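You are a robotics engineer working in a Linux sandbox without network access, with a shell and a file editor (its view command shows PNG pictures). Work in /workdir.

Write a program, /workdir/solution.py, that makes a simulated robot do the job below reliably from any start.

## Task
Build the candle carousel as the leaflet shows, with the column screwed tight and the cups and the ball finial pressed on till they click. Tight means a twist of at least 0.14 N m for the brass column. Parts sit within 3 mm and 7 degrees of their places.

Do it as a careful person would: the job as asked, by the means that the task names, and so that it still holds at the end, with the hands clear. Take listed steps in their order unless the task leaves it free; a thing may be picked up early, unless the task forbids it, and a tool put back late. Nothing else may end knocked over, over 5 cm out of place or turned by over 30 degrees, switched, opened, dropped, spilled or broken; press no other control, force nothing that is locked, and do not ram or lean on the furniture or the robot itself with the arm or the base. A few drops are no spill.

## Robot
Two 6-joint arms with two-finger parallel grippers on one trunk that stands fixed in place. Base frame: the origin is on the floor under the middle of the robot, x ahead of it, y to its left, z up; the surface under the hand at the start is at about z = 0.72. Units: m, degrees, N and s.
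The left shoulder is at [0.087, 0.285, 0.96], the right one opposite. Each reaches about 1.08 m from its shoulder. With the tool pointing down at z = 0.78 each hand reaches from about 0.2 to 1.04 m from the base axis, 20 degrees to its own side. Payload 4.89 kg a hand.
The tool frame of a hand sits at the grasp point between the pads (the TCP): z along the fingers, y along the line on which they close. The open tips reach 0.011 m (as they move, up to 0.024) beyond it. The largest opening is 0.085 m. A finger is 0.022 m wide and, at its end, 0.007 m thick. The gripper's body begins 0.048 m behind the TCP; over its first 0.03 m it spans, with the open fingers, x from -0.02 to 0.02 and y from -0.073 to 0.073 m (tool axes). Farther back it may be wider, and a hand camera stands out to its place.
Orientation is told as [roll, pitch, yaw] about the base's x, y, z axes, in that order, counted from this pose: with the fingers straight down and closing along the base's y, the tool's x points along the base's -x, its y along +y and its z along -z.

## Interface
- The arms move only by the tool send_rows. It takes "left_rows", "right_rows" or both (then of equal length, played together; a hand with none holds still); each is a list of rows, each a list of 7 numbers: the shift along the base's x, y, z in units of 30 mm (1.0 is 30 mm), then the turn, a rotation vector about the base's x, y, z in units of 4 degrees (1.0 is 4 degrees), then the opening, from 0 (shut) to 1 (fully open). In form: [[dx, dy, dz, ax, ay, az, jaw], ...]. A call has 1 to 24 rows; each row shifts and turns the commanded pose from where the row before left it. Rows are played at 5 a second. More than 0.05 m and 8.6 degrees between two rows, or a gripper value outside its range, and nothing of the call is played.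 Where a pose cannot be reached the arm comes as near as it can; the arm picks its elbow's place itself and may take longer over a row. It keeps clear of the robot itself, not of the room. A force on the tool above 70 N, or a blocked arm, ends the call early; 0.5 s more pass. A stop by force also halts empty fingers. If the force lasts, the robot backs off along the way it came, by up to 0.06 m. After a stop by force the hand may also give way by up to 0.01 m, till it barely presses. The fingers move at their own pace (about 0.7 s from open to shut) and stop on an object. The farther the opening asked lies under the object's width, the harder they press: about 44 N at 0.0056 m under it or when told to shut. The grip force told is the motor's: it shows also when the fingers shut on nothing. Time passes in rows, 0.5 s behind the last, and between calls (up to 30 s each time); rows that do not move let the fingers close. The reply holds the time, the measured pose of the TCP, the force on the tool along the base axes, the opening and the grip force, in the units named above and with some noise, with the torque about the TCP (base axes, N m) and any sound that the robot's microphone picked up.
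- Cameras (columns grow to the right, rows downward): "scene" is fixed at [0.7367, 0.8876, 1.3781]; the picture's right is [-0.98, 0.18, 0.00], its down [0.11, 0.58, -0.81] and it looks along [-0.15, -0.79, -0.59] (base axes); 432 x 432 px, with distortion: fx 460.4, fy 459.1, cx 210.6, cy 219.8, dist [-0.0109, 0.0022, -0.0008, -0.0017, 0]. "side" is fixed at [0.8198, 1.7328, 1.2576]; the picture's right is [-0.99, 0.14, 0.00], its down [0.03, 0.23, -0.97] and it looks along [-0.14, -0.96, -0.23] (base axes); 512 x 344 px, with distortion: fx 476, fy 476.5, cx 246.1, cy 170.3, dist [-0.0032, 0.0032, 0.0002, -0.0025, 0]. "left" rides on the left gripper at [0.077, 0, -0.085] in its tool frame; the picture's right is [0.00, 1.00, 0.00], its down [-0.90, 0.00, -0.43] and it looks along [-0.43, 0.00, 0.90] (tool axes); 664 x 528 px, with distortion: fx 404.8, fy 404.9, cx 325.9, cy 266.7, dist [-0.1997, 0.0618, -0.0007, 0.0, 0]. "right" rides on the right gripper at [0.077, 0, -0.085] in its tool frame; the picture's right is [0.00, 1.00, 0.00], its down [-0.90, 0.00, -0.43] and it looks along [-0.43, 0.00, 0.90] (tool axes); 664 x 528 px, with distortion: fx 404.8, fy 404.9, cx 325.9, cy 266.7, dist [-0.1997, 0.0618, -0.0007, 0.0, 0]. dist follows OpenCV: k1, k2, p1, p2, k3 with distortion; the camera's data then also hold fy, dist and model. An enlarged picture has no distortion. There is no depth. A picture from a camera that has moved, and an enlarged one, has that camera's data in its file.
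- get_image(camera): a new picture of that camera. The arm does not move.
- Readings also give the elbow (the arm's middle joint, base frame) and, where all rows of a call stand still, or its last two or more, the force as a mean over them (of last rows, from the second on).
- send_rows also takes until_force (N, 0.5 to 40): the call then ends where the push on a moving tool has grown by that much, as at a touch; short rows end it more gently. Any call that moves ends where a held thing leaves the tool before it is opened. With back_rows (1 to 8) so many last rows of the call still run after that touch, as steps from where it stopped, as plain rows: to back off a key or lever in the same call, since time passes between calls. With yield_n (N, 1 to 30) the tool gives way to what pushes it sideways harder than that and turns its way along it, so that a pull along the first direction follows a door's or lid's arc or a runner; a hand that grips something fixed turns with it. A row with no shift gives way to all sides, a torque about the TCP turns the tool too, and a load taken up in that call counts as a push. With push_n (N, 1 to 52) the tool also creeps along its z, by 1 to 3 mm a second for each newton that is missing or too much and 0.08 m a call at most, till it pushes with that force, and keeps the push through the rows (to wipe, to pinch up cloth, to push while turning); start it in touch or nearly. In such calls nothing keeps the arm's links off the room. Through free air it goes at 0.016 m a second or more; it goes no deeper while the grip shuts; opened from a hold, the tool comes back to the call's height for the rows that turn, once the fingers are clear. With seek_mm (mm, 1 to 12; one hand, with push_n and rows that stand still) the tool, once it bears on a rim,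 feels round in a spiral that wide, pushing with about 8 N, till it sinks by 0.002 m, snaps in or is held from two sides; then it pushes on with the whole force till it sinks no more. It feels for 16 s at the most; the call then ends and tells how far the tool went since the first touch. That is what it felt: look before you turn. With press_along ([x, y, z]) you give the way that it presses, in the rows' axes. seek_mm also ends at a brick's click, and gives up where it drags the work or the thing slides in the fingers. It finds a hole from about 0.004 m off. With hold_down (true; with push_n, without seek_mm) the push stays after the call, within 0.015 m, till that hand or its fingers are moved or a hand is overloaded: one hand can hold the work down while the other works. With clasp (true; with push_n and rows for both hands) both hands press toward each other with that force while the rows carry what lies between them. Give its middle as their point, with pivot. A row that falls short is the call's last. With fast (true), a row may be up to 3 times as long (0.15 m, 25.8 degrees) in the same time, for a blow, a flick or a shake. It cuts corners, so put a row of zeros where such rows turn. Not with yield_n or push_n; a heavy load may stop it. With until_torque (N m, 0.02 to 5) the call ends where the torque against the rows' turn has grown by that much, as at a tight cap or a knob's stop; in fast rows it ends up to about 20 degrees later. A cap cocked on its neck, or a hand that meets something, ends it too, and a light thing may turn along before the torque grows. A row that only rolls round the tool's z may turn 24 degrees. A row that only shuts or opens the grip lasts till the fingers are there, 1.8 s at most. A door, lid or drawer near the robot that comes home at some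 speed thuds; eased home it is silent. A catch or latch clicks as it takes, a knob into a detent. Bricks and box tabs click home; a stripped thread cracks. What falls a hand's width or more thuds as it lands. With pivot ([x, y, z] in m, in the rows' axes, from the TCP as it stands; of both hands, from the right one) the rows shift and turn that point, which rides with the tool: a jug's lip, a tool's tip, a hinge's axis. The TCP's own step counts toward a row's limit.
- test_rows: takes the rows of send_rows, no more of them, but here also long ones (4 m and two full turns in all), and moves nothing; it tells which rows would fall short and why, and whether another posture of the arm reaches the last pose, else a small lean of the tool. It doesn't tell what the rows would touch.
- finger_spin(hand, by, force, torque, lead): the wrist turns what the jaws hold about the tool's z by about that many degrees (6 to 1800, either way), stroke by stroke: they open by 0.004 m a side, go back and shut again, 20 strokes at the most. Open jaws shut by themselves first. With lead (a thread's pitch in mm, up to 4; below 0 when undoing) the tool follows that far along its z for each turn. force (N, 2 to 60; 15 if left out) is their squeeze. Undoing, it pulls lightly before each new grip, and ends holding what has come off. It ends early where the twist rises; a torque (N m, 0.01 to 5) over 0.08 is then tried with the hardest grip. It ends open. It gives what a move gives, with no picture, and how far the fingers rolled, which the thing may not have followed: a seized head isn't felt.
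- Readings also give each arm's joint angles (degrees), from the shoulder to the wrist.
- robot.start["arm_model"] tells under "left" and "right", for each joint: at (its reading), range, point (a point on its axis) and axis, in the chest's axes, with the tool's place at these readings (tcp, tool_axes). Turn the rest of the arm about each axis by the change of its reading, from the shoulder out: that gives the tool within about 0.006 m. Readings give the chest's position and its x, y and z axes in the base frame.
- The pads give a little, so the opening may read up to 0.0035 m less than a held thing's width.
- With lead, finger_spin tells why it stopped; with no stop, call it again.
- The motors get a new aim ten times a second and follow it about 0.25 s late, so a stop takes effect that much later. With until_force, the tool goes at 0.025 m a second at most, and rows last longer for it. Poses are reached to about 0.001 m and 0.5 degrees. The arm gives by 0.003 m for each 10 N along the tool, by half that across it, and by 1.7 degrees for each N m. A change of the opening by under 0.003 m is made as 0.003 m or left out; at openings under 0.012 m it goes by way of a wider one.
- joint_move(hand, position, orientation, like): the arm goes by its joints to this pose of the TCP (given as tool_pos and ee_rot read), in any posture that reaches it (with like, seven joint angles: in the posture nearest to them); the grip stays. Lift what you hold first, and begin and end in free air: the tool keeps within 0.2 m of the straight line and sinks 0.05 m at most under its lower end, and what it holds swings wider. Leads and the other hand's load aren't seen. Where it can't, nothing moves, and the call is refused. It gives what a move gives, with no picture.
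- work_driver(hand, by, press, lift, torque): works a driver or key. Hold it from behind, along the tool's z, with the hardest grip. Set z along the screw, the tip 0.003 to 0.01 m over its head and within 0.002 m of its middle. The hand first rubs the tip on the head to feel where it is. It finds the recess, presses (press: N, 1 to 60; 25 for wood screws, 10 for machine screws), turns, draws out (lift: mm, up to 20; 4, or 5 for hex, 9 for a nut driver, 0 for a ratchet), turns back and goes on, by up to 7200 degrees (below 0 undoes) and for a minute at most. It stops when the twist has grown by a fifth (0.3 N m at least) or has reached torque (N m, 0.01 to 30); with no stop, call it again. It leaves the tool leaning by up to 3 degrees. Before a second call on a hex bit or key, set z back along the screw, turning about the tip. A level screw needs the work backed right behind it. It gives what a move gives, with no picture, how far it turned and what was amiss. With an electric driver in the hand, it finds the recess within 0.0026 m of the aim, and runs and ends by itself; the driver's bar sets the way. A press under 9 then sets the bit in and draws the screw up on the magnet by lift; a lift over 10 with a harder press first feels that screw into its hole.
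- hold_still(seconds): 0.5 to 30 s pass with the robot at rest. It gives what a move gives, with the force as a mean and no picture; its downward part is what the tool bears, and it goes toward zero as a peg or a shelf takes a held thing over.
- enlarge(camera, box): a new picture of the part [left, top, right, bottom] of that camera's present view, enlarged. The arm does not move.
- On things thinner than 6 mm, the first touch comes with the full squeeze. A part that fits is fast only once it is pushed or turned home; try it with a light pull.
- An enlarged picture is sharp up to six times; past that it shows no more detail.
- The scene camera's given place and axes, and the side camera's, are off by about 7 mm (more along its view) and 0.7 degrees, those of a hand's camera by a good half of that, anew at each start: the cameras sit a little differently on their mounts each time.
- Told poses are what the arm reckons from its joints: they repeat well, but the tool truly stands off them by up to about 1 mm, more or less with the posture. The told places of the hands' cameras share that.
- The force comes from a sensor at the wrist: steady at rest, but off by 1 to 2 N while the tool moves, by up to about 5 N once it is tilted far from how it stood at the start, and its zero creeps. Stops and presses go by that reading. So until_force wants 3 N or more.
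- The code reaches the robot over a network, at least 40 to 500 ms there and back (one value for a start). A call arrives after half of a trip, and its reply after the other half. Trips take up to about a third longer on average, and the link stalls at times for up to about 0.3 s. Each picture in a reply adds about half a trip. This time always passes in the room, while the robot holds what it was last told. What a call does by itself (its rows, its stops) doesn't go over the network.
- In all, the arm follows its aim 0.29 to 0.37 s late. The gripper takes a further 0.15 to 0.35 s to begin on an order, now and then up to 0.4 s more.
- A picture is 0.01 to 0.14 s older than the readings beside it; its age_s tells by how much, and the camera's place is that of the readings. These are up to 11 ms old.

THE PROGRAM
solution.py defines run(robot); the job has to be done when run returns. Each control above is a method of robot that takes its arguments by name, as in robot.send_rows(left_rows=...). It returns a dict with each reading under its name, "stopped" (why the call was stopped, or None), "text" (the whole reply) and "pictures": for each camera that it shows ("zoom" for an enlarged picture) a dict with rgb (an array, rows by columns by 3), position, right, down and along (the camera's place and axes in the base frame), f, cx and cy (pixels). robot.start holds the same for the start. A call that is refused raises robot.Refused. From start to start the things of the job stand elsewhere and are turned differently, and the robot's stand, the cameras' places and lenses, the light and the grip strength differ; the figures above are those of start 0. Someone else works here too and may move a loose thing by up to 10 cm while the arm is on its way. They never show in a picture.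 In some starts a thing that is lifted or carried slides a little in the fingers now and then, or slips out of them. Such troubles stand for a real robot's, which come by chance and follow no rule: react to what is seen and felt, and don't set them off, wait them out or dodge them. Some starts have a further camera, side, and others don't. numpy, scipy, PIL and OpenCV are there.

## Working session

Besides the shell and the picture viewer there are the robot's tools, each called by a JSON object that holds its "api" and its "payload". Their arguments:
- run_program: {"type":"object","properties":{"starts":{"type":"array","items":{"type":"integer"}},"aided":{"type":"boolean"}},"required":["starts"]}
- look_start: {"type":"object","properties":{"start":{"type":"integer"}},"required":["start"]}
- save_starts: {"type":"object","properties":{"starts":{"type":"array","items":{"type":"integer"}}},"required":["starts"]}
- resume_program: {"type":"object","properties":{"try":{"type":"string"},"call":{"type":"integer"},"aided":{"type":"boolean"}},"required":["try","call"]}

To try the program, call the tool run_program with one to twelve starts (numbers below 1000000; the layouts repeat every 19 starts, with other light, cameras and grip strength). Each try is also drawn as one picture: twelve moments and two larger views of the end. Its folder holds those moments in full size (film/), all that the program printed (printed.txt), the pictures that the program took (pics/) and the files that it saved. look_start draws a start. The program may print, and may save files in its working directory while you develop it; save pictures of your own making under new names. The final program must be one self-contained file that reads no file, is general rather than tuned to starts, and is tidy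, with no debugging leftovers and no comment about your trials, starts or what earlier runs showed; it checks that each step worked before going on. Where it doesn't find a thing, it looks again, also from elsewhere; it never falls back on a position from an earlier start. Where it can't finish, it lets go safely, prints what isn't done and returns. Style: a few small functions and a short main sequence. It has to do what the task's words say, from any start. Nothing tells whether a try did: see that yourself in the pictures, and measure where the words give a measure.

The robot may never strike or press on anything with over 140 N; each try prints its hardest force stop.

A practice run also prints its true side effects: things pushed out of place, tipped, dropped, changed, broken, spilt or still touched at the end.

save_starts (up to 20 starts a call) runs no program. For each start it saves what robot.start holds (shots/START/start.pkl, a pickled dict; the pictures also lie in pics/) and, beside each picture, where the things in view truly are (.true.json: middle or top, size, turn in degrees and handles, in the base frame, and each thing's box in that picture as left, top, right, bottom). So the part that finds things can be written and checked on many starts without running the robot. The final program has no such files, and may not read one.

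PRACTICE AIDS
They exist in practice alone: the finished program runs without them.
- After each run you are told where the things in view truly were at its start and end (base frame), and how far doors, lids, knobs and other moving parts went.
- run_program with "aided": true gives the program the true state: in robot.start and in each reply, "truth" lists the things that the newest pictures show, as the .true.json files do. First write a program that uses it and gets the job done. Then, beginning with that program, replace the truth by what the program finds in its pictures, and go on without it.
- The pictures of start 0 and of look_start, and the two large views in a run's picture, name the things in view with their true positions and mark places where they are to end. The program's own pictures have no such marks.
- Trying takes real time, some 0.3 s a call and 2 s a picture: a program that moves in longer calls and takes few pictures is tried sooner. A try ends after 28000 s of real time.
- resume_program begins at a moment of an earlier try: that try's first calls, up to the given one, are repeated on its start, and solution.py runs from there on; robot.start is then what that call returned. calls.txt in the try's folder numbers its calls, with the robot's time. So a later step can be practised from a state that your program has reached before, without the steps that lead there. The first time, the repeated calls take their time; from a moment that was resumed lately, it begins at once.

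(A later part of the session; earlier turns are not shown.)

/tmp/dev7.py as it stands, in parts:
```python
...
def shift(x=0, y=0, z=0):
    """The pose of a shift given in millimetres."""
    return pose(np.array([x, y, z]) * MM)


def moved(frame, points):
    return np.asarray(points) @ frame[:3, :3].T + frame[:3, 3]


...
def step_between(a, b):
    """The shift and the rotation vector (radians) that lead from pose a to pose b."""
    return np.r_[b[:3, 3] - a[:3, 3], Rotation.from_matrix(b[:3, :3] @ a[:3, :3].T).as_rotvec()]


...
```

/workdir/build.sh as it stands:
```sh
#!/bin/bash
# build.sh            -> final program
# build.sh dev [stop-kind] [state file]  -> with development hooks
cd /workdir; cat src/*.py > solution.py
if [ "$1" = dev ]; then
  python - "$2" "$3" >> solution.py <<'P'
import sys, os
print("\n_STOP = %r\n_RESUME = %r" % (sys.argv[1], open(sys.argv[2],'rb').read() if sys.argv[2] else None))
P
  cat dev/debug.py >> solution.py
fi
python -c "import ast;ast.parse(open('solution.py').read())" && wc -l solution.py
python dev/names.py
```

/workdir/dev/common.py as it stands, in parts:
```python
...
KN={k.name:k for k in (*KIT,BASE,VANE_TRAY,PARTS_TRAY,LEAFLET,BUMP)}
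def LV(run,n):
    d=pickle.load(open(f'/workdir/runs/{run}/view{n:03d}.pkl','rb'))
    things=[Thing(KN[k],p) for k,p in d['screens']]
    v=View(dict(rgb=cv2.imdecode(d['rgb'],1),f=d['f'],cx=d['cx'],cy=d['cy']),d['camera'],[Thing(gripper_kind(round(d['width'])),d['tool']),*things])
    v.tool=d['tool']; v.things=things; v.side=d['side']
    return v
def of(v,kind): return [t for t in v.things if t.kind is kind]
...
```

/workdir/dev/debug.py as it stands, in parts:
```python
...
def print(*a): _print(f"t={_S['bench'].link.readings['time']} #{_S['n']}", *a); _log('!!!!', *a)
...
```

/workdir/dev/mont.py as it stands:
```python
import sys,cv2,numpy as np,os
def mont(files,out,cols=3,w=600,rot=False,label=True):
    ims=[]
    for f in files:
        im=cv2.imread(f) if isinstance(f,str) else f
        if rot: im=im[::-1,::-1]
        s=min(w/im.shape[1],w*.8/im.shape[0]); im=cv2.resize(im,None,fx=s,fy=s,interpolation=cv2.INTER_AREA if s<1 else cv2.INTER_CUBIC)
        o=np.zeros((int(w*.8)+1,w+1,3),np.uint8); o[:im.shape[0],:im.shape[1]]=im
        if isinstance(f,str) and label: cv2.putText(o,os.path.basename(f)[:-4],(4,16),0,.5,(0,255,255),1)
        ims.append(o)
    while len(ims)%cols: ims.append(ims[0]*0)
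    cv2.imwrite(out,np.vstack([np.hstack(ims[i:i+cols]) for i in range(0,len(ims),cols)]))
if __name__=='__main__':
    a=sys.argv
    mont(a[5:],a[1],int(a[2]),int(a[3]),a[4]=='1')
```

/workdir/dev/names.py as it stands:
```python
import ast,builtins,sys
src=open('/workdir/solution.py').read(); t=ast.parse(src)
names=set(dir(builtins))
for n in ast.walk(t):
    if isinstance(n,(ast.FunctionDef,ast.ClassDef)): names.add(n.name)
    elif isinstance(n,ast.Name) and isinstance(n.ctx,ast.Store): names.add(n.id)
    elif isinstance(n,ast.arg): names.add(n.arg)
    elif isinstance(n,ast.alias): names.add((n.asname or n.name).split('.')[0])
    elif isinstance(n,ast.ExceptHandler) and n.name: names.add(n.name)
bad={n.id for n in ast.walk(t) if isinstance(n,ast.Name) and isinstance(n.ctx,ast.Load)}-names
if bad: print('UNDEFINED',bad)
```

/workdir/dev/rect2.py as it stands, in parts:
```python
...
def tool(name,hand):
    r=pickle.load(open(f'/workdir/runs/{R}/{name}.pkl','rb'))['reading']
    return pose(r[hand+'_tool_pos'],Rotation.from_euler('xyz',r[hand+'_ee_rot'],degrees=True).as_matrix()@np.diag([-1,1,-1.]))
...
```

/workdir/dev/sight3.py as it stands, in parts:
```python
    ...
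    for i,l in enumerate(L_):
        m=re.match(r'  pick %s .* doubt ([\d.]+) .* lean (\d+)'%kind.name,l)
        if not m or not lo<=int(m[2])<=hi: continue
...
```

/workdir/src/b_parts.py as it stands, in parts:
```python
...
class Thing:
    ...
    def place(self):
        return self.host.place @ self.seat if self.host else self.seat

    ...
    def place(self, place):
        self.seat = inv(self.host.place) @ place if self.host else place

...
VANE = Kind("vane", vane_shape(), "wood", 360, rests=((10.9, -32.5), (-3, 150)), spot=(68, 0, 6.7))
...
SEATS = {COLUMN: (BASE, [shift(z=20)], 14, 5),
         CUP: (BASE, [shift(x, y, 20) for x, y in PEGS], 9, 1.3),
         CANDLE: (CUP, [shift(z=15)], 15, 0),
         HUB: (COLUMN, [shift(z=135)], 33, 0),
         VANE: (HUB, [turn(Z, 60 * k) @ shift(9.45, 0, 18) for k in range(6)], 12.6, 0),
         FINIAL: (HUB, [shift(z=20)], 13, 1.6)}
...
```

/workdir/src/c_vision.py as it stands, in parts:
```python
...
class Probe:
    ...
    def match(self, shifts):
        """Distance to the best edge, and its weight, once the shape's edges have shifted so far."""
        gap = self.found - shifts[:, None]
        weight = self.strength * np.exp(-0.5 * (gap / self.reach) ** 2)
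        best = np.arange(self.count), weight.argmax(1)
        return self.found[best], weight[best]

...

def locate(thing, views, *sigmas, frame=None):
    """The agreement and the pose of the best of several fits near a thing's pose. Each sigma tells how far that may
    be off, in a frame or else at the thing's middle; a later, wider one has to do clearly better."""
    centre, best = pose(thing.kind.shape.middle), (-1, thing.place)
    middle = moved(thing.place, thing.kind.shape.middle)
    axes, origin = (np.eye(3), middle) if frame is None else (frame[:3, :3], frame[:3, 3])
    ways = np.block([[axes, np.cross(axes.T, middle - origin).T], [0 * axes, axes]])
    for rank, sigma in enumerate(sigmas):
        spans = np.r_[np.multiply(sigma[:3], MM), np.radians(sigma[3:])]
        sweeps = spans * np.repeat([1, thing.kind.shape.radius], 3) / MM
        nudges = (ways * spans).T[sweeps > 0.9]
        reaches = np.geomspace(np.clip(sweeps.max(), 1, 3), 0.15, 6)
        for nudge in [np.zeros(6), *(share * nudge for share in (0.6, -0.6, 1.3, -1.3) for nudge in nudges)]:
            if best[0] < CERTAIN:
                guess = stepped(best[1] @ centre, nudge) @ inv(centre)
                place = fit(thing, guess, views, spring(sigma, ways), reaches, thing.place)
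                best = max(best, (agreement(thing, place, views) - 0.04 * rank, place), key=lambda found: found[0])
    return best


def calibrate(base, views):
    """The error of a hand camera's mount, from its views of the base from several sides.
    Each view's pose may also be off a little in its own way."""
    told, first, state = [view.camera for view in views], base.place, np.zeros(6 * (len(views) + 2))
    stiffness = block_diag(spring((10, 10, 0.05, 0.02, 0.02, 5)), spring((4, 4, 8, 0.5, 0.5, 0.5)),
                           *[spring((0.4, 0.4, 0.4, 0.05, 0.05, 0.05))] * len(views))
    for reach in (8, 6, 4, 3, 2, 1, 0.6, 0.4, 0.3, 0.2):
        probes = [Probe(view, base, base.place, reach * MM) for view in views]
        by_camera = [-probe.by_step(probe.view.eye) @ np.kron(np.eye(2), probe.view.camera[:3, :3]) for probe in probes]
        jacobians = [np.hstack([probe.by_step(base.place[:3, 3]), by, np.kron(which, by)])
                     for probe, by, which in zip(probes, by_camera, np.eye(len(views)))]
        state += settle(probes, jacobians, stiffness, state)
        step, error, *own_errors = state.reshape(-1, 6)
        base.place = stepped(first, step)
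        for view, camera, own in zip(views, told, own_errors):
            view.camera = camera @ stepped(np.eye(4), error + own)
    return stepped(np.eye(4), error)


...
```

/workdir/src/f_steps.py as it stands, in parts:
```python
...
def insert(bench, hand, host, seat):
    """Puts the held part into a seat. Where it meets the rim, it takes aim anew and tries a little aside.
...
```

View /workdir/v/a.png

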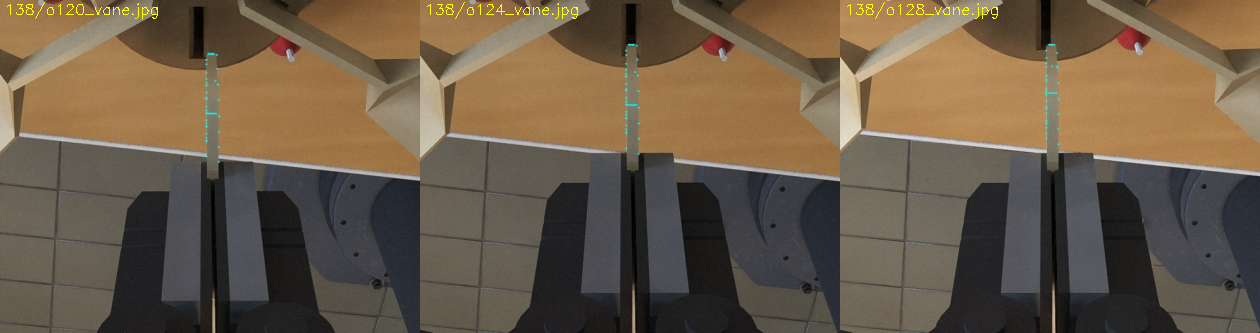

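```bash
cd /workdir && cat > dev/sight5.py <<'E'
import sys,re; sys.path.insert(0,'dev')
import common
from common import *
np.set_printoptions(precision=1)
src=open('src/c_vision.py').read(); src=src[src.index('def locate('):src.index('def calibrate(')]
def variant(old,new):
    assert old in src; g=dict(vars(common)); exec(src.replace(old,new),g); return g['locate']
V=[locate,variant('sweeps.max(), 1, 3','sweeps.max() / 2, 1, 3'),variant('sweeps.max(), 1, 3','sweeps.max() / 3, 1, 3')]
kind=KN[sys.argv[1]]; lo,hi=int(sys.argv[2]),int(sys.argv[3]); rows=[]
TIP={VANE:(0.006,0,-.0126)}.get(kind,(0,0,0)); depth,proud=SEATS[kind][2:]
for f in sorted(glob.glob('runs/04[0156]_*/log.txt')):
    run=f.split('/')[1]; L_=open(f).read().split('\n')
    for i,l in enumerate(L_):
        m=re.match(r'  pick %s .* doubt ([\d.]+) .* lean (\d+)'%kind.name,l)
        if not m or not lo<=int(m[2])<=hi: continue
        blk=[]
        for k in L_[i+1:]:
            if k.startswith('=='): break
            blk.append(k)
        vs=[int(re.match(r'   v(\d+)',k)[1]) for k in blk if re.match(r'   v\d+ '+kind.name,k)]
        if len(vs)<2 or vs[1]-vs[0]!=3: continue
        res=[(k.split('left')[0].strip(' ,'),float(k.split(']')[0].split()[-1])) for k in blk if 'left [' in k]
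        if not res: continue
        n=vs[1]; d=float(m[1]); lean=int(m[2]); e=max(d,lean/15)
        v=LV(run,n); v.retakes=[LV(run,n-2),LV(run,n-1)]
        part=min(of(v,kind),key=lambda t:norm(t.spot-v.tool[:3,3]) if kind is not VANE else norm(t.place[:3,3]-v.tool[:3,3]))
        g0=inv(v.tool)@part.place; out=[]; row=[]; tips=[]
        for loc in V:
            a,p=loc(part,[v],(.5+e,.4,e,.5,2*e,.8),(3,.5,5,1,4,2),frame=v.tool@shift(z=20)); g=inv(v.tool)@p
            tip=(moved(g,TIP)-moved(g0,TIP))*1e3; pitch=np.degrees(step_between(g0,g)[4])
            out.append('a%.2f %s p%4.1f'%(a,tip,pitch)); row+=[a]; tips.append([*tip,pitch/2])
        rows.append(row)
        if np.ptp(tips,axis=0).max()>.5: print(run[9:],n,'d',d,'l',lean,' | '.join(out),[r[1] for r in res],flush=True)
rows=np.array(rows); np.set_printoptions(precision=3); print(len(rows),'mean',rows.mean(0),'min',rows.min(0))
E
export OMP_NUM_THREADS=1; (python dev/sight5.py vane 10 30 > v/s1.txt & python dev/sight5.py vane 0 0 > v/s2.txt; wait); cat v/s1.txt v/s2.txt
```

```text
138 120 d 2.0 l 30 a0.48 [-1.8  0.1  0. ] p-0.9 | a0.52 [-2.6  0.1  1.7] p-5.1 | a0.48 [-1.7  0.1 -0. ] p-0.7 [10.74, 5.6, -2.71]
34 mean [0.527 0.529 0.527] min [0.406 0.406 0.382]
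108 100 d 0.3 l 0 a0.54 [-0.7  0.3 -0.6] p-0.8 | a0.54 [-0.7  0.3 -0.6] p-0.8 | a0.53 [-1.   0.3  0.2] p-0.7 [-0.66]
113 104 d 0.3 l 0 a0.47 [ 0.2 -0.1  0.9] p-0.1 | a0.47 [ 0.2 -0.1  0.9] p-0.1 | a0.47 [ 0.5 -0.1  0.1] p-0.1 [0.25]
113 116 d 0.3 l 0 a0.48 [-0.  -0.   1.5] p-0.3 | a0.48 [-0.  -0.   1.4] p-0.3 | a0.41 [0.5 0.  0. ] p 0.0 [-0.24]
116 108 d 0.3 l 0 a0.41 [ 0.1 -0.1  0.1] p-0.3 | a0.41 [ 0.1 -0.1  0.1] p-0.3 | a0.45 [-0.2 -0.   0.7] p-0.5 [0.84]
131 108 d 0.3 l 0 a0.51 [ 0.4 -0.2  0.1] p-0.1 | a0.51 [ 0.4 -0.2  0.1] p-0.1 | a0.53 [ 0.1 -0.1  0.9] p-0.0 [0.77]
132 88 d 0.3 l 0 a0.45 [0.3 0.3 0. ] p 0.0 | a0.45 [0.3 0.3 0. ] p 0.0 | a0.48 [ 1.   0.3 -1. ] p 3.4 [2.17]
149 94 d 0.3 l 0 a0.55 [-0.6 -0.1  1. ] p-1.0 | a0.55 [-0.6 -0.1  1. ] p-1.0 | a0.50 [-0.1 -0.   0.2] p-0.6 [0.16]
123 mean [0.503 0.503 0.502] min [0.372 0.372 0.372]
```

```bash
cd /workdir && ./build.sh && cp solution.py bak/v10.py && grep -n "open(\|pickle\|_log\|imwrite\|truth" solution.py; sed -n 1,28p solution.py
```

```text
1791 solution.py
"""Builds the candle carousel: column, cups, candles, hub, vanes and finial, in the leaflet's order.

Every part is found by fitting its known shape to the edges in the hand cameras' pictures. Grips and
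ways are planned against a model of the arms and the bench. Units are metres, degrees and newtons.
"""
import itertools
from collections import namedtuple
from contextlib import suppress
from functools import cache, cached_property, partial

import cv2
import numpy as np
from numpy.linalg import inv, norm
from scipy.linalg import block_diag
from scipy.spatial import ConvexHull, cKDTree
from scipy.spatial.transform import Rotation

MM = 0.001
X, Y, Z = np.eye(3)
HANDS = ("left", "right")
TABLE = 0.72


class Trouble(Exception):
    """A step did not work out."""


# ---------------------------------------------------------------- poses (4 x 4 matrices)
```

{"api": "run_program", "payload": {"starts": [150,151,152,153,154,155,156,157,158,159]}}

```text
start 150: the program ran to its end; ended at 1129 s after 548 calls; force stops 0; side effects: none; picture: runs/047_start150/film.png
truly, at the start (base frame, m): carousel base middle [0.679, -0.047, 0.737], turned -136.0 degrees; chime candle middle [0.981, 0.135, 0.771], turned -135.0 degrees; chime candle middle [0.942, 0.095, 0.771], turned -135.0 degrees; chime candle middle [0.902, 0.055, 0.771], turned -135.0 degrees; chime candle middle [0.863, 0.016, 0.771], turned -135.0 degrees; fan hub middle [0.844, 0.319, 0.729], turned 118.0 degrees; fan vane middle [0.519, -0.045, 0.731], turned 29.0 degrees; fan vane middle [0.473, -0.169, 0.752], turned -45.0 degrees; fan vane middle [0.429, -0.213, 0.752], turned -45.0 degrees; fan vane middle [0.596, -0.204, 0.752], turned -45.0 degrees; fan vane middle [0.552, -0.248, 0.752], turned -45.0 degrees; fan vane middle [0.368, -0.257, 0.727], turned 99.0 degrees; brass column middle [0.872, 0.236, 0.812], turned -135.0 degrees; candle cup middle [0.968, 0.212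, 0.735], turned 43.0 degrees; candle cup middle [0.893, 0.144, 0.743], turned -135.0 degrees; candle cup middle [0.853, 0.104, 0.743], turned -135.0 degrees
truly, at the end (base frame, m): carousel base middle [0.679, -0.046, 0.737], turned -135.0 degrees; chime candle middle [0.735, -0.046, 0.794], turned 104.0 degrees; chime candle middle [0.679, 0.01, 0.794], turned -166.0 degrees; chime candle middle [0.622, -0.046, 0.794], turned -106.0 degrees; chime candle middle [0.678, -0.103, 0.794], turned -120.0 degrees; fan hub middle [0.679, -0.046, 0.884], turned 104.0 degrees; fan vane middle [0.72, -0.007, 0.895], turned 44.0 degrees; fan vane middle [0.637, -0.086, 0.895], turned -136.0 degrees; fan vane middle [0.664, 0.009, 0.895], turned 104.0 degrees; fan vane middle [0.734, -0.062, 0.895], turned -16.0 degrees; fan vane middle [0.692, -0.102, 0.895], turned -76.0 degrees; fan vane middle [0.623, -0.031, 0.895], turned 164.0 degrees; brass column middle [0.679, -0.046, 0.824], turned -141.0 degrees; candle cup middle [0.622, -0.046, 0.755], turned 72.0 degrees; candle cup middle [0.678, -0.103, 0.755], turned 164.0 degrees; candle cup middle [0.679, 0.01, 0.755], turned -150.0 degrees
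The carousel is built.

start 151: the program ran to its end; ended at 1095 s after 522 calls; force stops 0; side effects: none; picture: runs/047_start151/film.png
truly, at the start (base frame, m): carousel base middle [0.663, -0.033, 0.737], turned -133.0 degrees; chime candle middle [0.981, 0.13, 0.771], turned -133.0 degrees; chime candle middle [0.942, 0.089, 0.771], turned -133.0 degrees; chime candle middle [0.904, 0.048, 0.771], turned -133.0 degrees; chime candle middle [0.865, 0.008, 0.771], turned -133.0 degrees; fan hub middle [1.027, 0.238, 0.729], turned -168.0 degrees; fan vane middle [0.353, -0.227, 0.727], turned 131.0 degrees; fan vane middle [0.473, -0.169, 0.752], turned -45.0 degrees; fan vane middle [0.429, -0.213, 0.752], turned -45.0 degrees; fan vane middle [0.596, -0.204, 0.752], turned -45.0 degrees; fan vane middle [0.552, -0.248, 0.752], turned -45.0 degrees; fan vane middle [0.508, -0.292, 0.752], turned -45.0 degrees; brass column middle [0.868, 0.228, 0.812], turned -133.0 degrees; candle cup middle [0.93, 0.177, 0.743], turned -133.0 degrees; candle cup middle [0.912, 0.12, 0.743], turned 91.0 degrees; candle cup middle [0.854, 0.096, 0.743], turned -133.0 degrees
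truly, at the end (base frame, m): carousel base middle [0.663, -0.033, 0.737], turned -134.0 degrees; chime candle middle [0.719, -0.033, 0.794], turned 106.0 degrees; chime candle middle [0.662, 0.023, 0.794], turned -164.0 degrees; chime candle middle [0.664, -0.09, 0.794], turned -104.0 degrees; chime candle middle [0.606, -0.034, 0.794], turned -104.0 degrees; fan hub middle [0.663, -0.033, 0.884], turned 121.0 degrees; fan vane middle [0.634, 0.016, 0.895], turned 121.0 degrees; fan vane middle [0.691, 0.017, 0.895], turned 61.0 degrees; fan vane middle [0.721, -0.033, 0.895], turned 1.0 degrees; fan vane middle [0.693, -0.083, 0.895], turned -59.0 degrees; fan vane middle [0.636, -0.084, 0.895], turned -119.0 degrees; fan vane middle [0.606, -0.034, 0.895], turned -179.0 degrees; brass column middle [0.663, -0.033, 0.824], turned -166.0 degrees; candle cup middle [0.72, -0.033, 0.755], turned 168.0 degrees; candle cup middle [0.606, -0.034, 0.755], turned 74.0 degrees; candle cup middle [0.664, -0.09, 0.755], turned 166.0 degrees
The carousel is built.

start 152: the program ran to its end; ended at 1282 s after 616 calls; force stops 0; side effects: none; picture: runs/047_start152/film.png
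truly, at the start (base frame, m): carousel base middle [0.65, 0.071, 0.737], turned -134.0 degrees; chime candle middle [0.927, 0.238, 0.771], turned -130.0 degrees; chime candle middle [0.891, 0.196, 0.771], turned -130.0 degrees; chime candle middle [0.855, 0.153, 0.771], turned -130.0 degrees; chime candle middle [0.818, 0.11, 0.771], turned -130.0 degrees; fan hub middle [0.689, 0.253, 0.737], turned -55.0 degrees; fan vane middle [0.481, -0.019, 0.752], turned -45.0 degrees; fan vane middle [0.438, -0.063, 0.752], turned -45.0 degrees; fan vane middle [0.394, -0.107, 0.752], turned -45.0 degrees; fan vane middle [0.578, -0.078, 0.731], turned 11.0 degrees; fan vane middle [0.387, -0.206, 0.727], turned 98.0 degrees; fan vane middle [0.473, -0.186, 0.752], turned -45.0 degrees; brass column middle [0.81, 0.33, 0.812], turned -130.0 degrees; candle cup middle [0.918, 0.336, 0.735], turned 137.0 degrees; candle cup middle [0.839, 0.24, 0.743], turned -130.0 degrees; candle cup middle [0.802, 0.198, 0.743], turned -130.0 degrees
truly, at the end (base frame, m): carousel base middle [0.65, 0.071, 0.737], turned -134.0 degrees; chime candle middle [0.593, 0.07, 0.794], turned -122.0 degrees; chime candle middle [0.65, 0.014, 0.794], turned -165.0 degrees; chime candle middle [0.649, 0.127, 0.794], turned -104.0 degrees; chime candle middle [0.706, 0.071, 0.794], turned -120.0 degrees; fan hub middle [0.65, 0.07, 0.884], turned -72.0 degrees; fan vane middle [0.706, 0.059, 0.895], turned -12.0 degrees; fan vane middle [0.612, 0.028, 0.895], turned -132.0 degrees; fan vane middle [0.688, 0.113, 0.895], turned 48.0 degrees; fan vane middle [0.668, 0.016, 0.895], turned -72.0 degrees; fan vane middle [0.594, 0.083, 0.895], turned 168.0 degrees; fan vane middle [0.632, 0.125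, 0.895], turned 108.0 degrees; brass column middle [0.65, 0.071, 0.824], turned -165.0 degrees; candle cup middle [0.593, 0.07, 0.755], turned 138.0 degrees; candle cup middle [0.65, 0.014, 0.755], turned -174.0 degrees; candle cup middle [0.706, 0.071, 0.755], turned -115.0 degrees
Trouble: the left arm was stopped on its way: stopped in row 4 (left hand): the held thing left the tool; the commanded pose is now the measured one.
Trouble: the left arm was stopped on its way: stopped in row 18 (left hand): the held thing left the tool; the commanded pose is now the measured one.
Trouble: the left arm was stopped on its way: stopped in row 13 (left hand): the held thing left the tool; the commanded pose is now the measured one.
The carousel is built.

start 153: the program ran to its end; ended at 1073 s after 557 calls; force stops 0; side effects: none; picture: runs/047_start153/film.png
truly, at the start (base frame, m): carousel base middle [0.71, 0.053, 0.737], turned 139.0 degrees; chime candle middle [1.017, 0.241, 0.771], turned -135.0 degrees; chime candle middle [0.977, 0.201, 0.771], turned -135.0 degrees; chime candle middle [0.938, 0.161, 0.771], turned -135.0 degrees; chime candle middle [0.898, 0.122, 0.771], turned -135.0 degrees; fan hub middle [0.764, 0.226, 0.737], turned 33.0 degrees; fan vane middle [0.552, -0.019, 0.752], turned -45.0 degrees; fan vane middle [0.508, -0.063, 0.752], turned -45.0 degrees; fan vane middle [0.465, -0.107, 0.752], turned -45.0 degrees; fan vane middle [0.631, -0.098, 0.752], turned -45.0 degrees; fan vane middle [0.588, -0.142, 0.752], turned -45.0 degrees; fan vane middle [0.469, -0.21, 0.727], turned 119.0 degrees; brass column middle [0.907, 0.342, 0.812], turned -135.0 degrees; candle cup middle [1.0, 0.296, 0.743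], turned -173.0 degrees; candle cup middle [0.928, 0.25, 0.743], turned -135.0 degrees; candle cup middle [0.871, 0.267, 0.743], turned -40.0 degrees
truly, at the end (base frame, m): carousel base middle [0.769, 0.088, 0.737], turned 129.0 degrees; chime candle middle [0.764, 0.032, 0.794], turned -45.0 degrees; chime candle middle [0.713, 0.094, 0.794], turned -124.0 degrees; chime candle middle [0.775, 0.144, 0.794], turned 174.0 degrees; chime candle middle [0.825, 0.082, 0.794], turned -171.0 degrees; fan hub middle [0.769, 0.088, 0.884], turned 10.0 degrees; fan vane middle [0.789, 0.142, 0.895], turned 70.0 degrees; fan vane middle [0.713, 0.078, 0.895], turned -170.0 degrees; fan vane middle [0.826, 0.098, 0.895], turned 10.0 degrees; fan vane middle [0.806, 0.044, 0.895], turned -50.0 degrees; fan vane middle [0.75, 0.034, 0.895], turned -110.0 degrees; fan vane middle [0.732, 0.132, 0.895], turned 130.0 degrees; brass column middle [0.769, 0.088, 0.824], turned -178.0 degrees; candle cup middle [0.713, 0.094, 0.755], turned 137.0 degrees; candle cup middle [0.826, 0.082, 0.755], turned 175.0 degrees; candle cup middle [0.775, 0.144, 0.755], turned -60.0 degrees
Trouble: the left arm was stopped on its way: stopped in row 3 (left hand): the held thing left the tool; the commanded pose is now the measured one.
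The carousel is built.

start 154: the program ran to its end; ended at 1077 s after 540 calls; force stops 0; side effects: none; picture: runs/047_start154/film.png
truly, at the start (base frame, m): carousel base middle [0.573, -0.078, 0.737], turned -135.0 degrees; chime candle middle [0.875, 0.099, 0.771], turned -135.0 degrees; chime candle middle [0.836, 0.059, 0.771], turned -135.0 degrees; chime candle middle [0.796, 0.02, 0.771], turned -135.0 degrees; chime candle middle [0.757, -0.02, 0.771], turned -135.0 degrees; fan hub middle [0.466, -0.005, 0.729], turned -130.0 degrees; fan vane middle [0.411, -0.16, 0.752], turned -45.0 degrees; fan vane middle [0.367, -0.204, 0.752], turned -45.0 degrees; fan vane middle [0.323, -0.248, 0.752], turned -45.0 degrees; fan vane middle [0.512, -0.219, 0.731], turned -120.0 degrees; fan vane middle [0.446, -0.284, 0.752], turned -45.0 degrees; fan vane middle [0.355, -0.357, 0.731], turned -179.0 degrees; brass column middle [0.766, 0.2, 0.812], turned -135.0 degrees; candle cup middle [0.831, 0.211, 0.735], turned -88.0 degrees; candle cup middle [0.787, 0.108, 0.743], turned -135.0 degrees; candle cup middle [0.711, 0.114, 0.743], turned -48.0 degrees
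truly, at the end (base frame, m): carousel base middle [0.572, -0.077, 0.737], turned -134.0 degrees; chime candle middle [0.515, -0.078, 0.794], turned -164.0 degrees; chime candle middle [0.573, -0.134, 0.794], turned -179.0 degrees; chime candle middle [0.57, -0.02, 0.794], turned -119.0 degrees; chime candle middle [0.628, -0.076, 0.794], turned -149.0 degrees; fan hub middle [0.572, -0.077, 0.884], turned -135.0 degrees; fan vane middle [0.627, -0.092, 0.895], turned -15.0 degrees; fan vane middle [0.557, -0.022, 0.895], turned 105.0 degrees; fan vane middle [0.587, -0.133, 0.895], turned -75.0 degrees; fan vane middle [0.532, -0.118, 0.895], turned -135.0 degrees; fan vane middle [0.612, -0.037, 0.895], turned 45.0 degrees; fan vane middle [0.517, -0.063, 0.895], turned 165.0 degrees; brass column middle [0.572, -0.077, 0.824], turned -169.0 degrees; candle cup middle [0.628, -0.076, 0.755], turned -97.0 degrees; candle cup middle [0.573, -0.134, 0.755], turned 136.0 degrees; candle cup middle [0.571, -0.02, 0.755], turned -61.0 degrees
Trouble: the fingers missed the cup.
The carousel is built.

start 155: the program ran to its end; ended at 1088 s after 526 calls; force stops 0; side effects: none; picture: runs/047_start155/film.png
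truly, at the start (base frame, m): carousel base middle [0.643, -0.148, 0.737], turned -135.0 degrees; chime candle middle [0.946, 0.028, 0.771], turned -135.0 degrees; chime candle middle [0.907, -0.011, 0.771], turned -135.0 degrees; chime candle middle [0.867, -0.051, 0.771], turned -135.0 degrees; chime candle middle [0.827, -0.09, 0.771], turned -135.0 degrees; fan hub middle [0.842, 0.207, 0.733], turned -35.0 degrees; fan vane middle [0.353, -0.364, 0.727], turned -55.0 degrees; fan vane middle [0.438, -0.275, 0.752], turned -45.0 degrees; fan vane middle [0.394, -0.319, 0.752], turned -45.0 degrees; fan vane middle [0.52, -0.187, 0.729], turned -75.0 degrees; fan vane middle [0.517, -0.354, 0.752], turned -45.0 degrees; fan vane middle [0.45, -0.409, 0.731], turned -141.0 degrees; brass column middle [0.836, 0.13, 0.812], turned -135.0 degrees; candle cup middle [0.926, 0.085, 0.743], turned 12.0 degrees; candle cup middle [0.858, 0.038, 0.743], turned -135.0 degrees; candle cup middle [0.818, -0.002, 0.743], turned -135.0 degrees
truly, at the end (base frame, m): carousel base middle [0.643, -0.148, 0.737], turned -135.0 degrees; chime candle middle [0.7, -0.148, 0.794], turned 135.0 degrees; chime candle middle [0.644, -0.204, 0.794], turned -75.0 degrees; chime candle middle [0.643, -0.091, 0.794], turned -165.0 degrees; chime candle middle [0.587, -0.148, 0.794], turned -180.0 degrees; fan hub middle [0.643, -0.148, 0.884], turned -88.0 degrees; fan vane middle [0.641, -0.091, 0.895], turned 92.0 degrees; fan vane middle [0.692, -0.118, 0.895], turned 32.0 degrees; fan vane middle [0.694, -0.175, 0.895], turned -28.0 degrees; fan vane middle [0.645, -0.205, 0.895], turned -88.0 degrees; fan vane middle [0.595, -0.179, 0.895], turned -148.0 degrees; fan vane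 middle [0.593, -0.121, 0.895], turned 152.0 degrees; brass column middle [0.643, -0.148, 0.824], turned -140.0 degrees; candle cup middle [0.644, -0.205, 0.755], turned 58.0 degrees; candle cup middle [0.587, -0.148, 0.755], turned 135.0 degrees; candle cup middle [0.643, -0.091, 0.755], turned -150.0 degrees
The carousel is built.

start 156: the program ran to its end; ended at 1275 s after 549 calls; force stops 0; side effects: none; picture: runs/047_start156/film.png
truly, at the start (base frame, m): carousel base middle [0.681, 0.132, 0.737], turned -137.0 degrees; chime candle middle [0.981, 0.276, 0.771], turned -135.0 degrees; chime candle middle [0.942, 0.236, 0.771], turned -135.0 degrees; chime candle middle [0.902, 0.197, 0.771], turned -135.0 degrees; chime candle middle [0.863, 0.157, 0.771], turned -135.0 degrees; fan hub middle [1.01, 0.416, 0.729], turned -57.0 degrees; fan vane middle [0.553, 0.036, 0.731], turned -167.0 degrees; fan vane middle [0.473, -0.027, 0.752], turned -45.0 degrees; fan vane middle [0.429, -0.071, 0.752], turned -45.0 degrees; fan vane middle [0.624, -0.056, 0.731], turned -154.0 degrees; fan vane middle [0.364, -0.11, 0.727], turned 145.0 degrees; fan vane middle [0.454, -0.194, 0.731], turned -136.0 degrees; brass column middle [0.872, 0.377, 0.812], turned -135.0 degrees; candle cup middle [0.933, 0.325, 0.743], turned -135.0 degrees; candle cup middle [0.893, 0.285, 0.743], turned -135.0 degrees; candle cup middle [0.853, 0.246, 0.743], turned -135.0 degrees
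truly, at the end (base frame, m): carousel base middle [0.68, 0.132, 0.737], turned -136.0 degrees; chime candle middle [0.623, 0.134, 0.794], turned -91.0 degrees; chime candle middle [0.679, 0.076, 0.794], turned -107.0 degrees; chime candle middle [0.736, 0.131, 0.794], turned 164.0 degrees; chime candle middle [0.682, 0.189, 0.794], turned -107.0 degrees; fan hub middle [0.68, 0.133, 0.884], turned -17.0 degrees; fan vane middle [0.638, 0.093, 0.895], turned -137.0 degrees; fan vane middle [0.735, 0.116, 0.895], turned -17.0 degrees; fan vane middle [0.667, 0.189, 0.895], turned 103.0 degrees; fan vane middle [0.625, 0.149, 0.895], turned 163.0 degrees; fan vane middle [0.693, 0.077, 0.895], turned -77.0 degrees; fan vane middle [0.722, 0.172, 0.895], turned 43.0 degrees; brass column middle [0.68, 0.132, 0.824], turned -145.0 degrees; candle cup middle [0.624, 0.134, 0.755], turned -105.0 degrees; candle cup middle [0.682, 0.189, 0.755], turned -151.0 degrees; candle cup middle [0.737, 0.131, 0.755], turned -136.0 degrees
The carousel is built.

start 157: the program ran to its end; ended at 1389 s after 712 calls; force stops 0; side effects: none; picture: runs/047_start157/film.png
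truly, at the start (base frame, m): carousel base middle [0.686, -0.096, 0.737], turned -141.0 degrees; chime candle middle [0.981, 0.064, 0.771], turned -135.0 degrees; chime candle middle [0.942, 0.024, 0.771], turned -135.0 degrees; chime candle middle [0.902, -0.015, 0.771], turned -135.0 degrees; chime candle middle [0.863, -0.055, 0.771], turned -135.0 degrees; fan hub middle [0.717, 0.099, 0.734], turned -51.0 degrees; fan vane middle [0.517, -0.196, 0.752], turned -45.0 degrees; fan vane middle [0.473, -0.24, 0.752], turned -45.0 degrees; fan vane middle [0.429, -0.283, 0.752], turned -45.0 degrees; fan vane middle [0.596, -0.275, 0.752], turned -45.0 degrees; fan vane middle [0.512, -0.37, 0.731], turned 53.0 degrees; fan vane middle [0.371, -0.344, 0.727], turned -59.0 degrees; brass column middle [0.872, 0.165, 0.812], turned -135.0 degrees; candle cup middle [0.949, 0.105, 0.743], turned -111.0 degrees; candle cup middle [0.893, 0.073, 0.743], turned -135.0 degrees; candle cup middle [0.817, 0.07, 0.743], turned 105.0 degrees
truly, at the end (base frame, m): carousel base middle [0.686, -0.096, 0.737], turned -142.0 degrees; chime candle middle [0.742, -0.103, 0.794], turned 110.0 degrees; chime candle middle [0.679, -0.153, 0.794], turned -82.0 degrees; chime candle middle [0.693, -0.04, 0.794], turned -172.0 degrees; chime candle middle [0.63, -0.09, 0.794], turned -172.0 degrees; fan hub middle [0.686, -0.097, 0.884], turned -95.0 degrees; fan vane middle [0.691, -0.04, 0.895], turned 85.0 degrees; fan vane middle [0.635, -0.121, 0.895], turned -155.0 degrees; fan vane middle [0.738, -0.072, 0.895], turned 25.0 degrees; fan vane middle [0.733, -0.13, 0.895], turned -35.0 degrees; fan vane middle [0.64, -0.063, 0.895], turned 144.0 degrees; fan vane middle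 [0.681, -0.154, 0.895], turned -95.0 degrees; brass column middle [0.686, -0.096, 0.824], turned -148.0 degrees; candle cup middle [0.68, -0.153, 0.755], turned -71.0 degrees; candle cup middle [0.63, -0.09, 0.755], turned -156.0 degrees; candle cup middle [0.693, -0.04, 0.755], turned 99.0 degrees
Trouble: the left arm was stopped on its way: stopped in row 4 (left hand): the held thing left the tool; the commanded pose is now the measured one.
Trouble: the right arm was stopped on its way: stopped in row 9 (right hand): the held thing left the tool; the commanded pose is now the measured one.
Trouble: the vane is not in the fingers as it was taken.
The carousel is built.

start 158: the program ran to its end; ended at 966 s after 517 calls; force stops 0; side effects: none; picture: runs/047_start158/film.png
truly, at the start (base frame, m): carousel base middle [0.622, -0.084, 0.737], turned -129.0 degrees; chime candle middle [0.946, 0.099, 0.771], turned -135.0 degrees; chime candle middle [0.907, 0.059, 0.771], turned -135.0 degrees; chime candle middle [0.867, 0.02, 0.771], turned -135.0 degrees; chime candle middle [0.827, -0.02, 0.771], turned -135.0 degrees; fan hub middle [0.687, 0.046, 0.733], turned 39.0 degrees; fan vane middle [0.481, -0.16, 0.752], turned -45.0 degrees; fan vane middle [0.438, -0.204, 0.752], turned -45.0 degrees; fan vane middle [0.394, -0.248, 0.752], turned -45.0 degrees; fan vane middle [0.561, -0.24, 0.752], turned -45.0 degrees; fan vane middle [0.517, -0.284, 0.752], turned -45.0 degrees; fan vane middle [0.473, -0.327, 0.752], turned -45.0 degrees; brass column middle [0.837, 0.2, 0.812], turned -135.0 degrees; candle cup middle [0.897, 0.148, 0.743], turned -135.0 degrees; candle cup middle [0.858, 0.108, 0.743], turned -135.0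 degrees; candle cup middle [0.792, 0.133, 0.743], turned -17.0 degrees
truly, at the end (base frame, m): carousel base middle [0.622, -0.084, 0.737], turned -129.0 degrees; chime candle middle [0.617, -0.028, 0.794], turned -159.0 degrees; chime candle middle [0.566, -0.09, 0.794], turned 171.0 degrees; chime candle middle [0.628, -0.141, 0.794], turned -114.0 degrees; chime candle middle [0.678, -0.079, 0.794], turned -145.0 degrees; fan hub middle [0.623, -0.084, 0.884], turned 37.0 degrees; fan vane middle [0.675, -0.107, 0.895], turned -23.0 degrees; fan vane middle [0.616, -0.027, 0.895], turned 97.0 degrees; fan vane middle [0.669, -0.05, 0.895], turned 37.0 degrees; fan vane middle [0.576, -0.118, 0.895], turned -143.0 degrees; fan vane middle [0.57, -0.062, 0.895], turned 157.0 degrees; fan vane middle [0.629, -0.141, 0.895], turned -83.0 degrees; brass column middle [0.622, -0.084, 0.824], turned -166.0 degrees; candle cup middle [0.628, -0.14, 0.755], turned -175.0 degrees; candle cup middle [0.566, -0.09, 0.755], turned 141.0 degrees; candle cup middle [0.617, -0.028, 0.755], turned -24.0 degrees
The carousel is built.

start 159: the program ran to its end; ended at 1112 s after 558 calls; force stops 0; side effects: none; picture: runs/047_start159/film.png
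truly, at the start (base frame, m): carousel base middle [0.54, -0.034, 0.737], turned -137.0 degrees; chime candle middle [0.84, 0.134, 0.771], turned -135.0 degrees; chime candle middle [0.8, 0.095, 0.771], turned -135.0 degrees; chime candle middle [0.761, 0.055, 0.771], turned -135.0 degrees; chime candle middle [0.721, 0.016, 0.771], turned -135.0 degrees; fan hub middle [0.759, 0.337, 0.729], turned 102.0 degrees; fan vane middle [0.272, -0.324, 0.727], turned -31.0 degrees; fan vane middle [0.332, -0.169, 0.752], turned -45.0 degrees; fan vane middle [0.288, -0.213, 0.752], turned -45.0 degrees; fan vane middle [0.455, -0.204, 0.752], turned -45.0 degrees; fan vane middle [0.411, -0.248, 0.752], turned -45.0 degrees; fan vane middle [0.367, -0.292, 0.752], turned -45.0 degrees; brass column middle [0.73, 0.235, 0.812], turned -135.0 degrees; candle cup middle [0.828, 0.187, 0.743], turned 152.0 degrees; candle cup middle [0.752, 0.144, 0.743], turned -135.0 degrees; candle cup middle [0.699, 0.093, 0.743], turned 26.0 degrees
truly, at the end (base frame, m): carousel base middle [0.54, -0.033, 0.737], turned -136.0 degrees; chime candle middle [0.541, 0.023, 0.794], turned -76.0 degrees; chime candle middle [0.483, -0.032, 0.794], turned -137.0 degrees; chime candle middle [0.597, -0.034, 0.794], turned -166.0 degrees; chime candle middle [0.539, -0.09, 0.794], turned -166.0 degrees; fan hub middle [0.54, -0.033, 0.884], turned 44.0 degrees; fan vane middle [0.485, -0.017, 0.895], turned 164.0 degrees; fan vane middle [0.499, -0.073, 0.895], turned -136.0 degrees; fan vane middle [0.527, 0.022, 0.895], turned 104.0 degrees; fan vane middle [0.595, -0.049, 0.895], turned -16.0 degrees; fan vane middle [0.581, 0.007, 0.895], turned 44.0 degrees; fan vane middle [0.554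, -0.089, 0.895], turned -76.0 degrees; brass column middle [0.54, -0.033, 0.824], turned -143.0 degrees; candle cup middle [0.539, -0.09, 0.755], turned 92.0 degrees; candle cup middle [0.484, -0.032, 0.755], turned 180.0 degrees; candle cup middle [0.541, 0.023, 0.755], turned 40.0 degrees
Trouble: the cup is no longer where it was.
The carousel is built.
```

```bash
cd /workdir && ls runs/047_start153/ runs/047_start153/film; ls runs/047_start153/pics | tail -4; head -c 700 runs/047_start153/calls.txt; grep -c snap runs/047_*/calls.txt; cat dev/m.py
```

```text
runs/047_start153/:
calls.txt
film
film.png
pics
printed.txt
solution.py

runs/047_start153/film:
00_0s.png
01_37s.png
02_95s.png
03_140s.png
04_184s.png
05_262s.png
06_327s.png
07_456s.png
08_564s.png
09_779s.png
10_920s.png
11_1073s.png
604_zoom.json
604_zoom.png
606_zoom.json
606_zoom.png
1 3.6 s send_rows
2 7.2 s send_rows
3 7.3 s get_image
4 7.6 s enlarge
5 7.8 s enlarge
6 13.2 s send_rows
7 13.2 s enlarge
8 15.3 s send_rows
9 15.4 s enlarge
10 17.6 s send_rows
11 17.7 s enlarge
12 22.4 s send_rows
13 27.0 s send_rows
14 27.1 s enlarge
15 29.1 s send_rows
16 29.2 s enlarge
17 37.1 s send_rows
18 37.2 s enlarge
19 40.3 s send_rows
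20 40.4 s enlarge
21 43.4 s send_rows
22 43.5 s enlarge
23 48.9 s send_rows
24 53.6 s send_rows
25 53.7 s enlarge
26 58.2 s send_rows
27 58.3 s enlarge
28 60.3 s send_rows
29 60.4 s enlarge
30 95.2 s send_rows
31 100.2 s send_rows
32 100.3 s enlarge
33 101.7 s send_rows
34 104.3 s send_rows
35 105.8 s send_rows
36 107.4 s send_rows
37 112.8 s send_runs/047_start150/calls.txt:0
runs/047_start151/calls.txt:0
runs/047_start152/calls.txt:0
runs/047_start153/calls.txt:0
runs/047_start154/calls.txt:0
runs/047_start155/calls.txt:0
runs/047_start156/calls.txt:0
runs/047_start157/calls.txt:0
runs/047_start158/calls.txt:0
runs/047_start159/calls.txt:0
import cv2,numpy as np,sys
cols=int(sys.argv[1]); w=1260//cols; ims=[]
for f in sys.argv[2:]:
    i=cv2.imread('/workdir/runs/'+f); i=cv2.resize(i,(w,int(w*528/664)),interpolation=cv2.INTER_AREA); cv2.putText(i,f[9:],(4,14),0,.5,(0,255,255),1); ims.append(i)
while len(ims)%cols: ims.append(ims[0]*0)
cv2.imwrite('/workdir/v/a.png',np.vstack([np.hstack(ims[k:k+cols]) for k in range(0,len(ims),cols)]))
```

View /workdir/runs/047_start153/film.png

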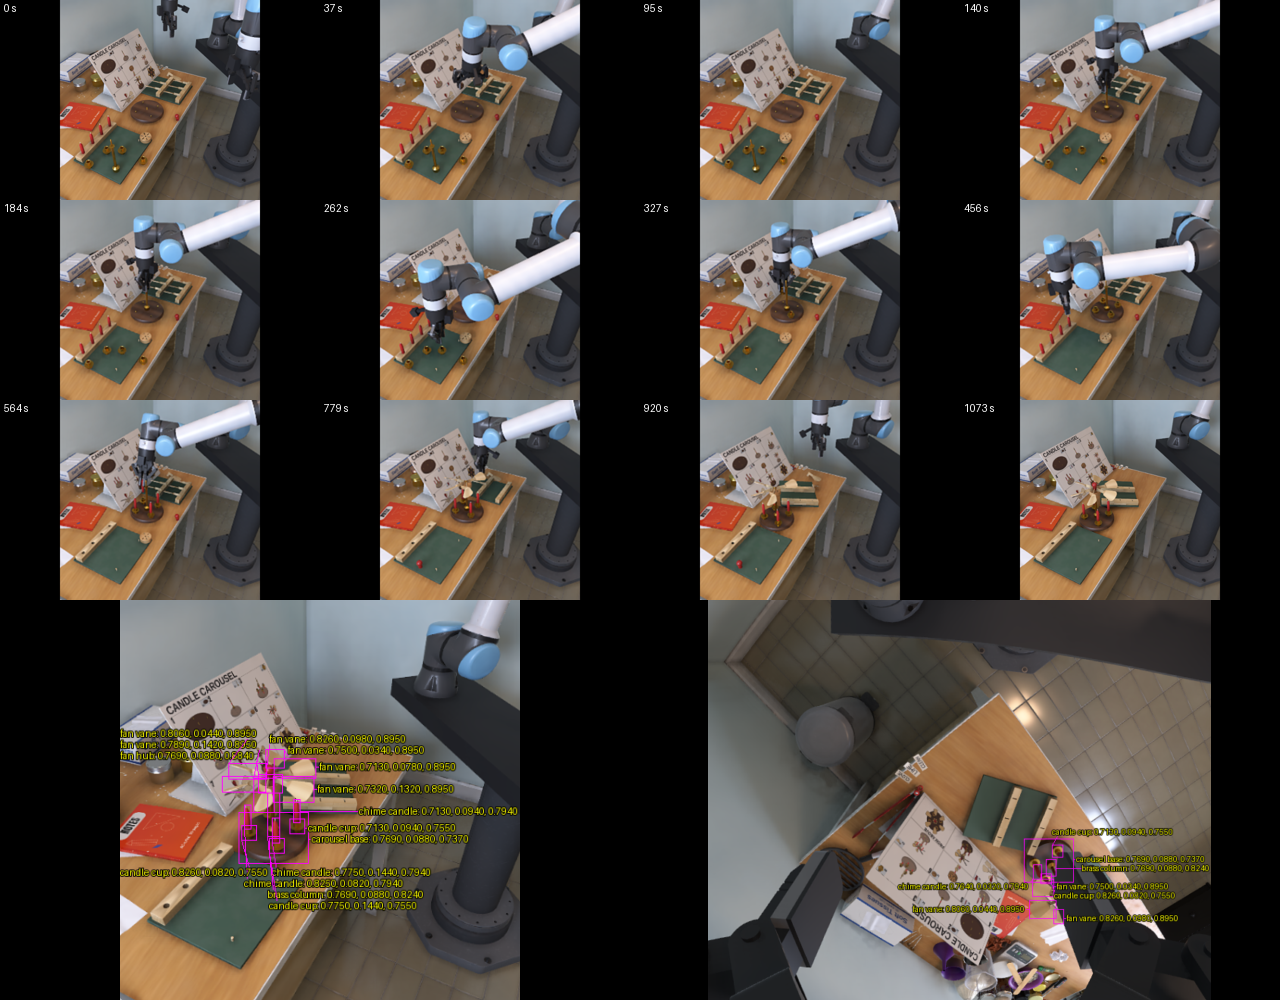

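```bash
cd /workdir/runs/047_start153 && awk '$2>770 && $2<925' calls.txt | sed 's/send_rows/s/; s/enlarge/E/; s/ s / /' | tr '\n' ';'; echo; ls pics | grep png | tr '\n' ' ' | sed 's/_zoom.png//g'; cat pics/604_zoom.json | head -c 600
```

```text
436 772.2 s;437 773.6 s;438 775.1 s;439 775.2 E;440 778.9 s;441 779.0 E;442 780.5 s;443 783.0 s;444 784.4 s;445 785.9 s;446 791.2 s;447 792.7 s;448 792.8 E;449 794.5 s;450 794.5 E;451 795.7 s;452 797.1 s;453 798.6 s;454 802.8 s;455 806.6 s;456 806.7 E;457 808.7 s;458 808.8 E;459 811.2 s;460 811.3 E;461 816.1 s;462 820.7 s;463 820.8 E;464 823.3 s;465 823.4 E;466 832.8 s;467 832.9 E;468 838.2 s;469 838.3 E;470 872.9 s;471 873.0 E;472 877.6 s;473 877.7 E;474 894.5 s;475 898.4 s;476 898.5 E;477 903.6 s;478 903.7 E;479 912.2 s;480 912.3 E;481 916.2 s;482 919.9 s;483 920.0 E;
000_left.png 000_right.png 000_scene.png 000_side.png 004_scene.png 005 006 009 011 013 017 020 023 025 028 032 035 037 041 051 053 055 056 064 066 069 080 091 102 113 121 141 148 151 153 154 160 163 174 183 185 187 188 194 196 208 216 218 220 221 228 230 240 248 250 252 253 260 262 272 279 281 283 284 291 293 300 302 304 305 312 314 322 324 326 327 334 336 344 347 349 350 356 359 368 370 372 379 387 389 391 392 398 400 408 410 412 413 419 421 429 431 434 435 441 443 450 452 454 455 462 464 472 474 476 477 483 486 493 495 501 503 505 509 511 513 515 518 520 523 525 527 531 535 542 544 546 547 553 557 565 567 569 570 576 578 586 588 590 591 597 599 604 606 {"position": [0.8127, 0.2518, 1.0939], "right": [0.9669, -0.2549, 0.0042], "down": [-0.1969, -0.736, 0.6477], "along": [-0.162, -0.6271, -0.7619], "f": 614.0, "cx": 328.0, "cy": 374.0, "age_s": 0.099}
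```

```bash
cd /workdir && python dev/m.py 4 $(for n in 477 483 486 493 495 501 503 505 509 511 515 518; do echo 047_start153/pics/${n}_zoom.png; done); grep -c enlarge runs/047_start153/calls.txt; awk '/enlarge|get_image/{print $1}' runs/047_start153/calls.txt > v/c.txt; ls runs/047_start153/pics | grep png | grep -v ^000 | paste v/c.txt - | awk '$1>425 && $1<470' | tr '\n' ';'
```

```text
149
428	472_zoom.png;430	474_zoom.png;432	476_zoom.png;433	477_zoom.png;439	483_zoom.png;441	486_zoom.png;448	493_zoom.png;450	495_zoom.png;456	501_zoom.png;458	503_zoom.png;460	505_zoom.png;463	509_zoom.png;465	511_zoom.png;467	513_zoom.png;469	515_zoom.png;
```

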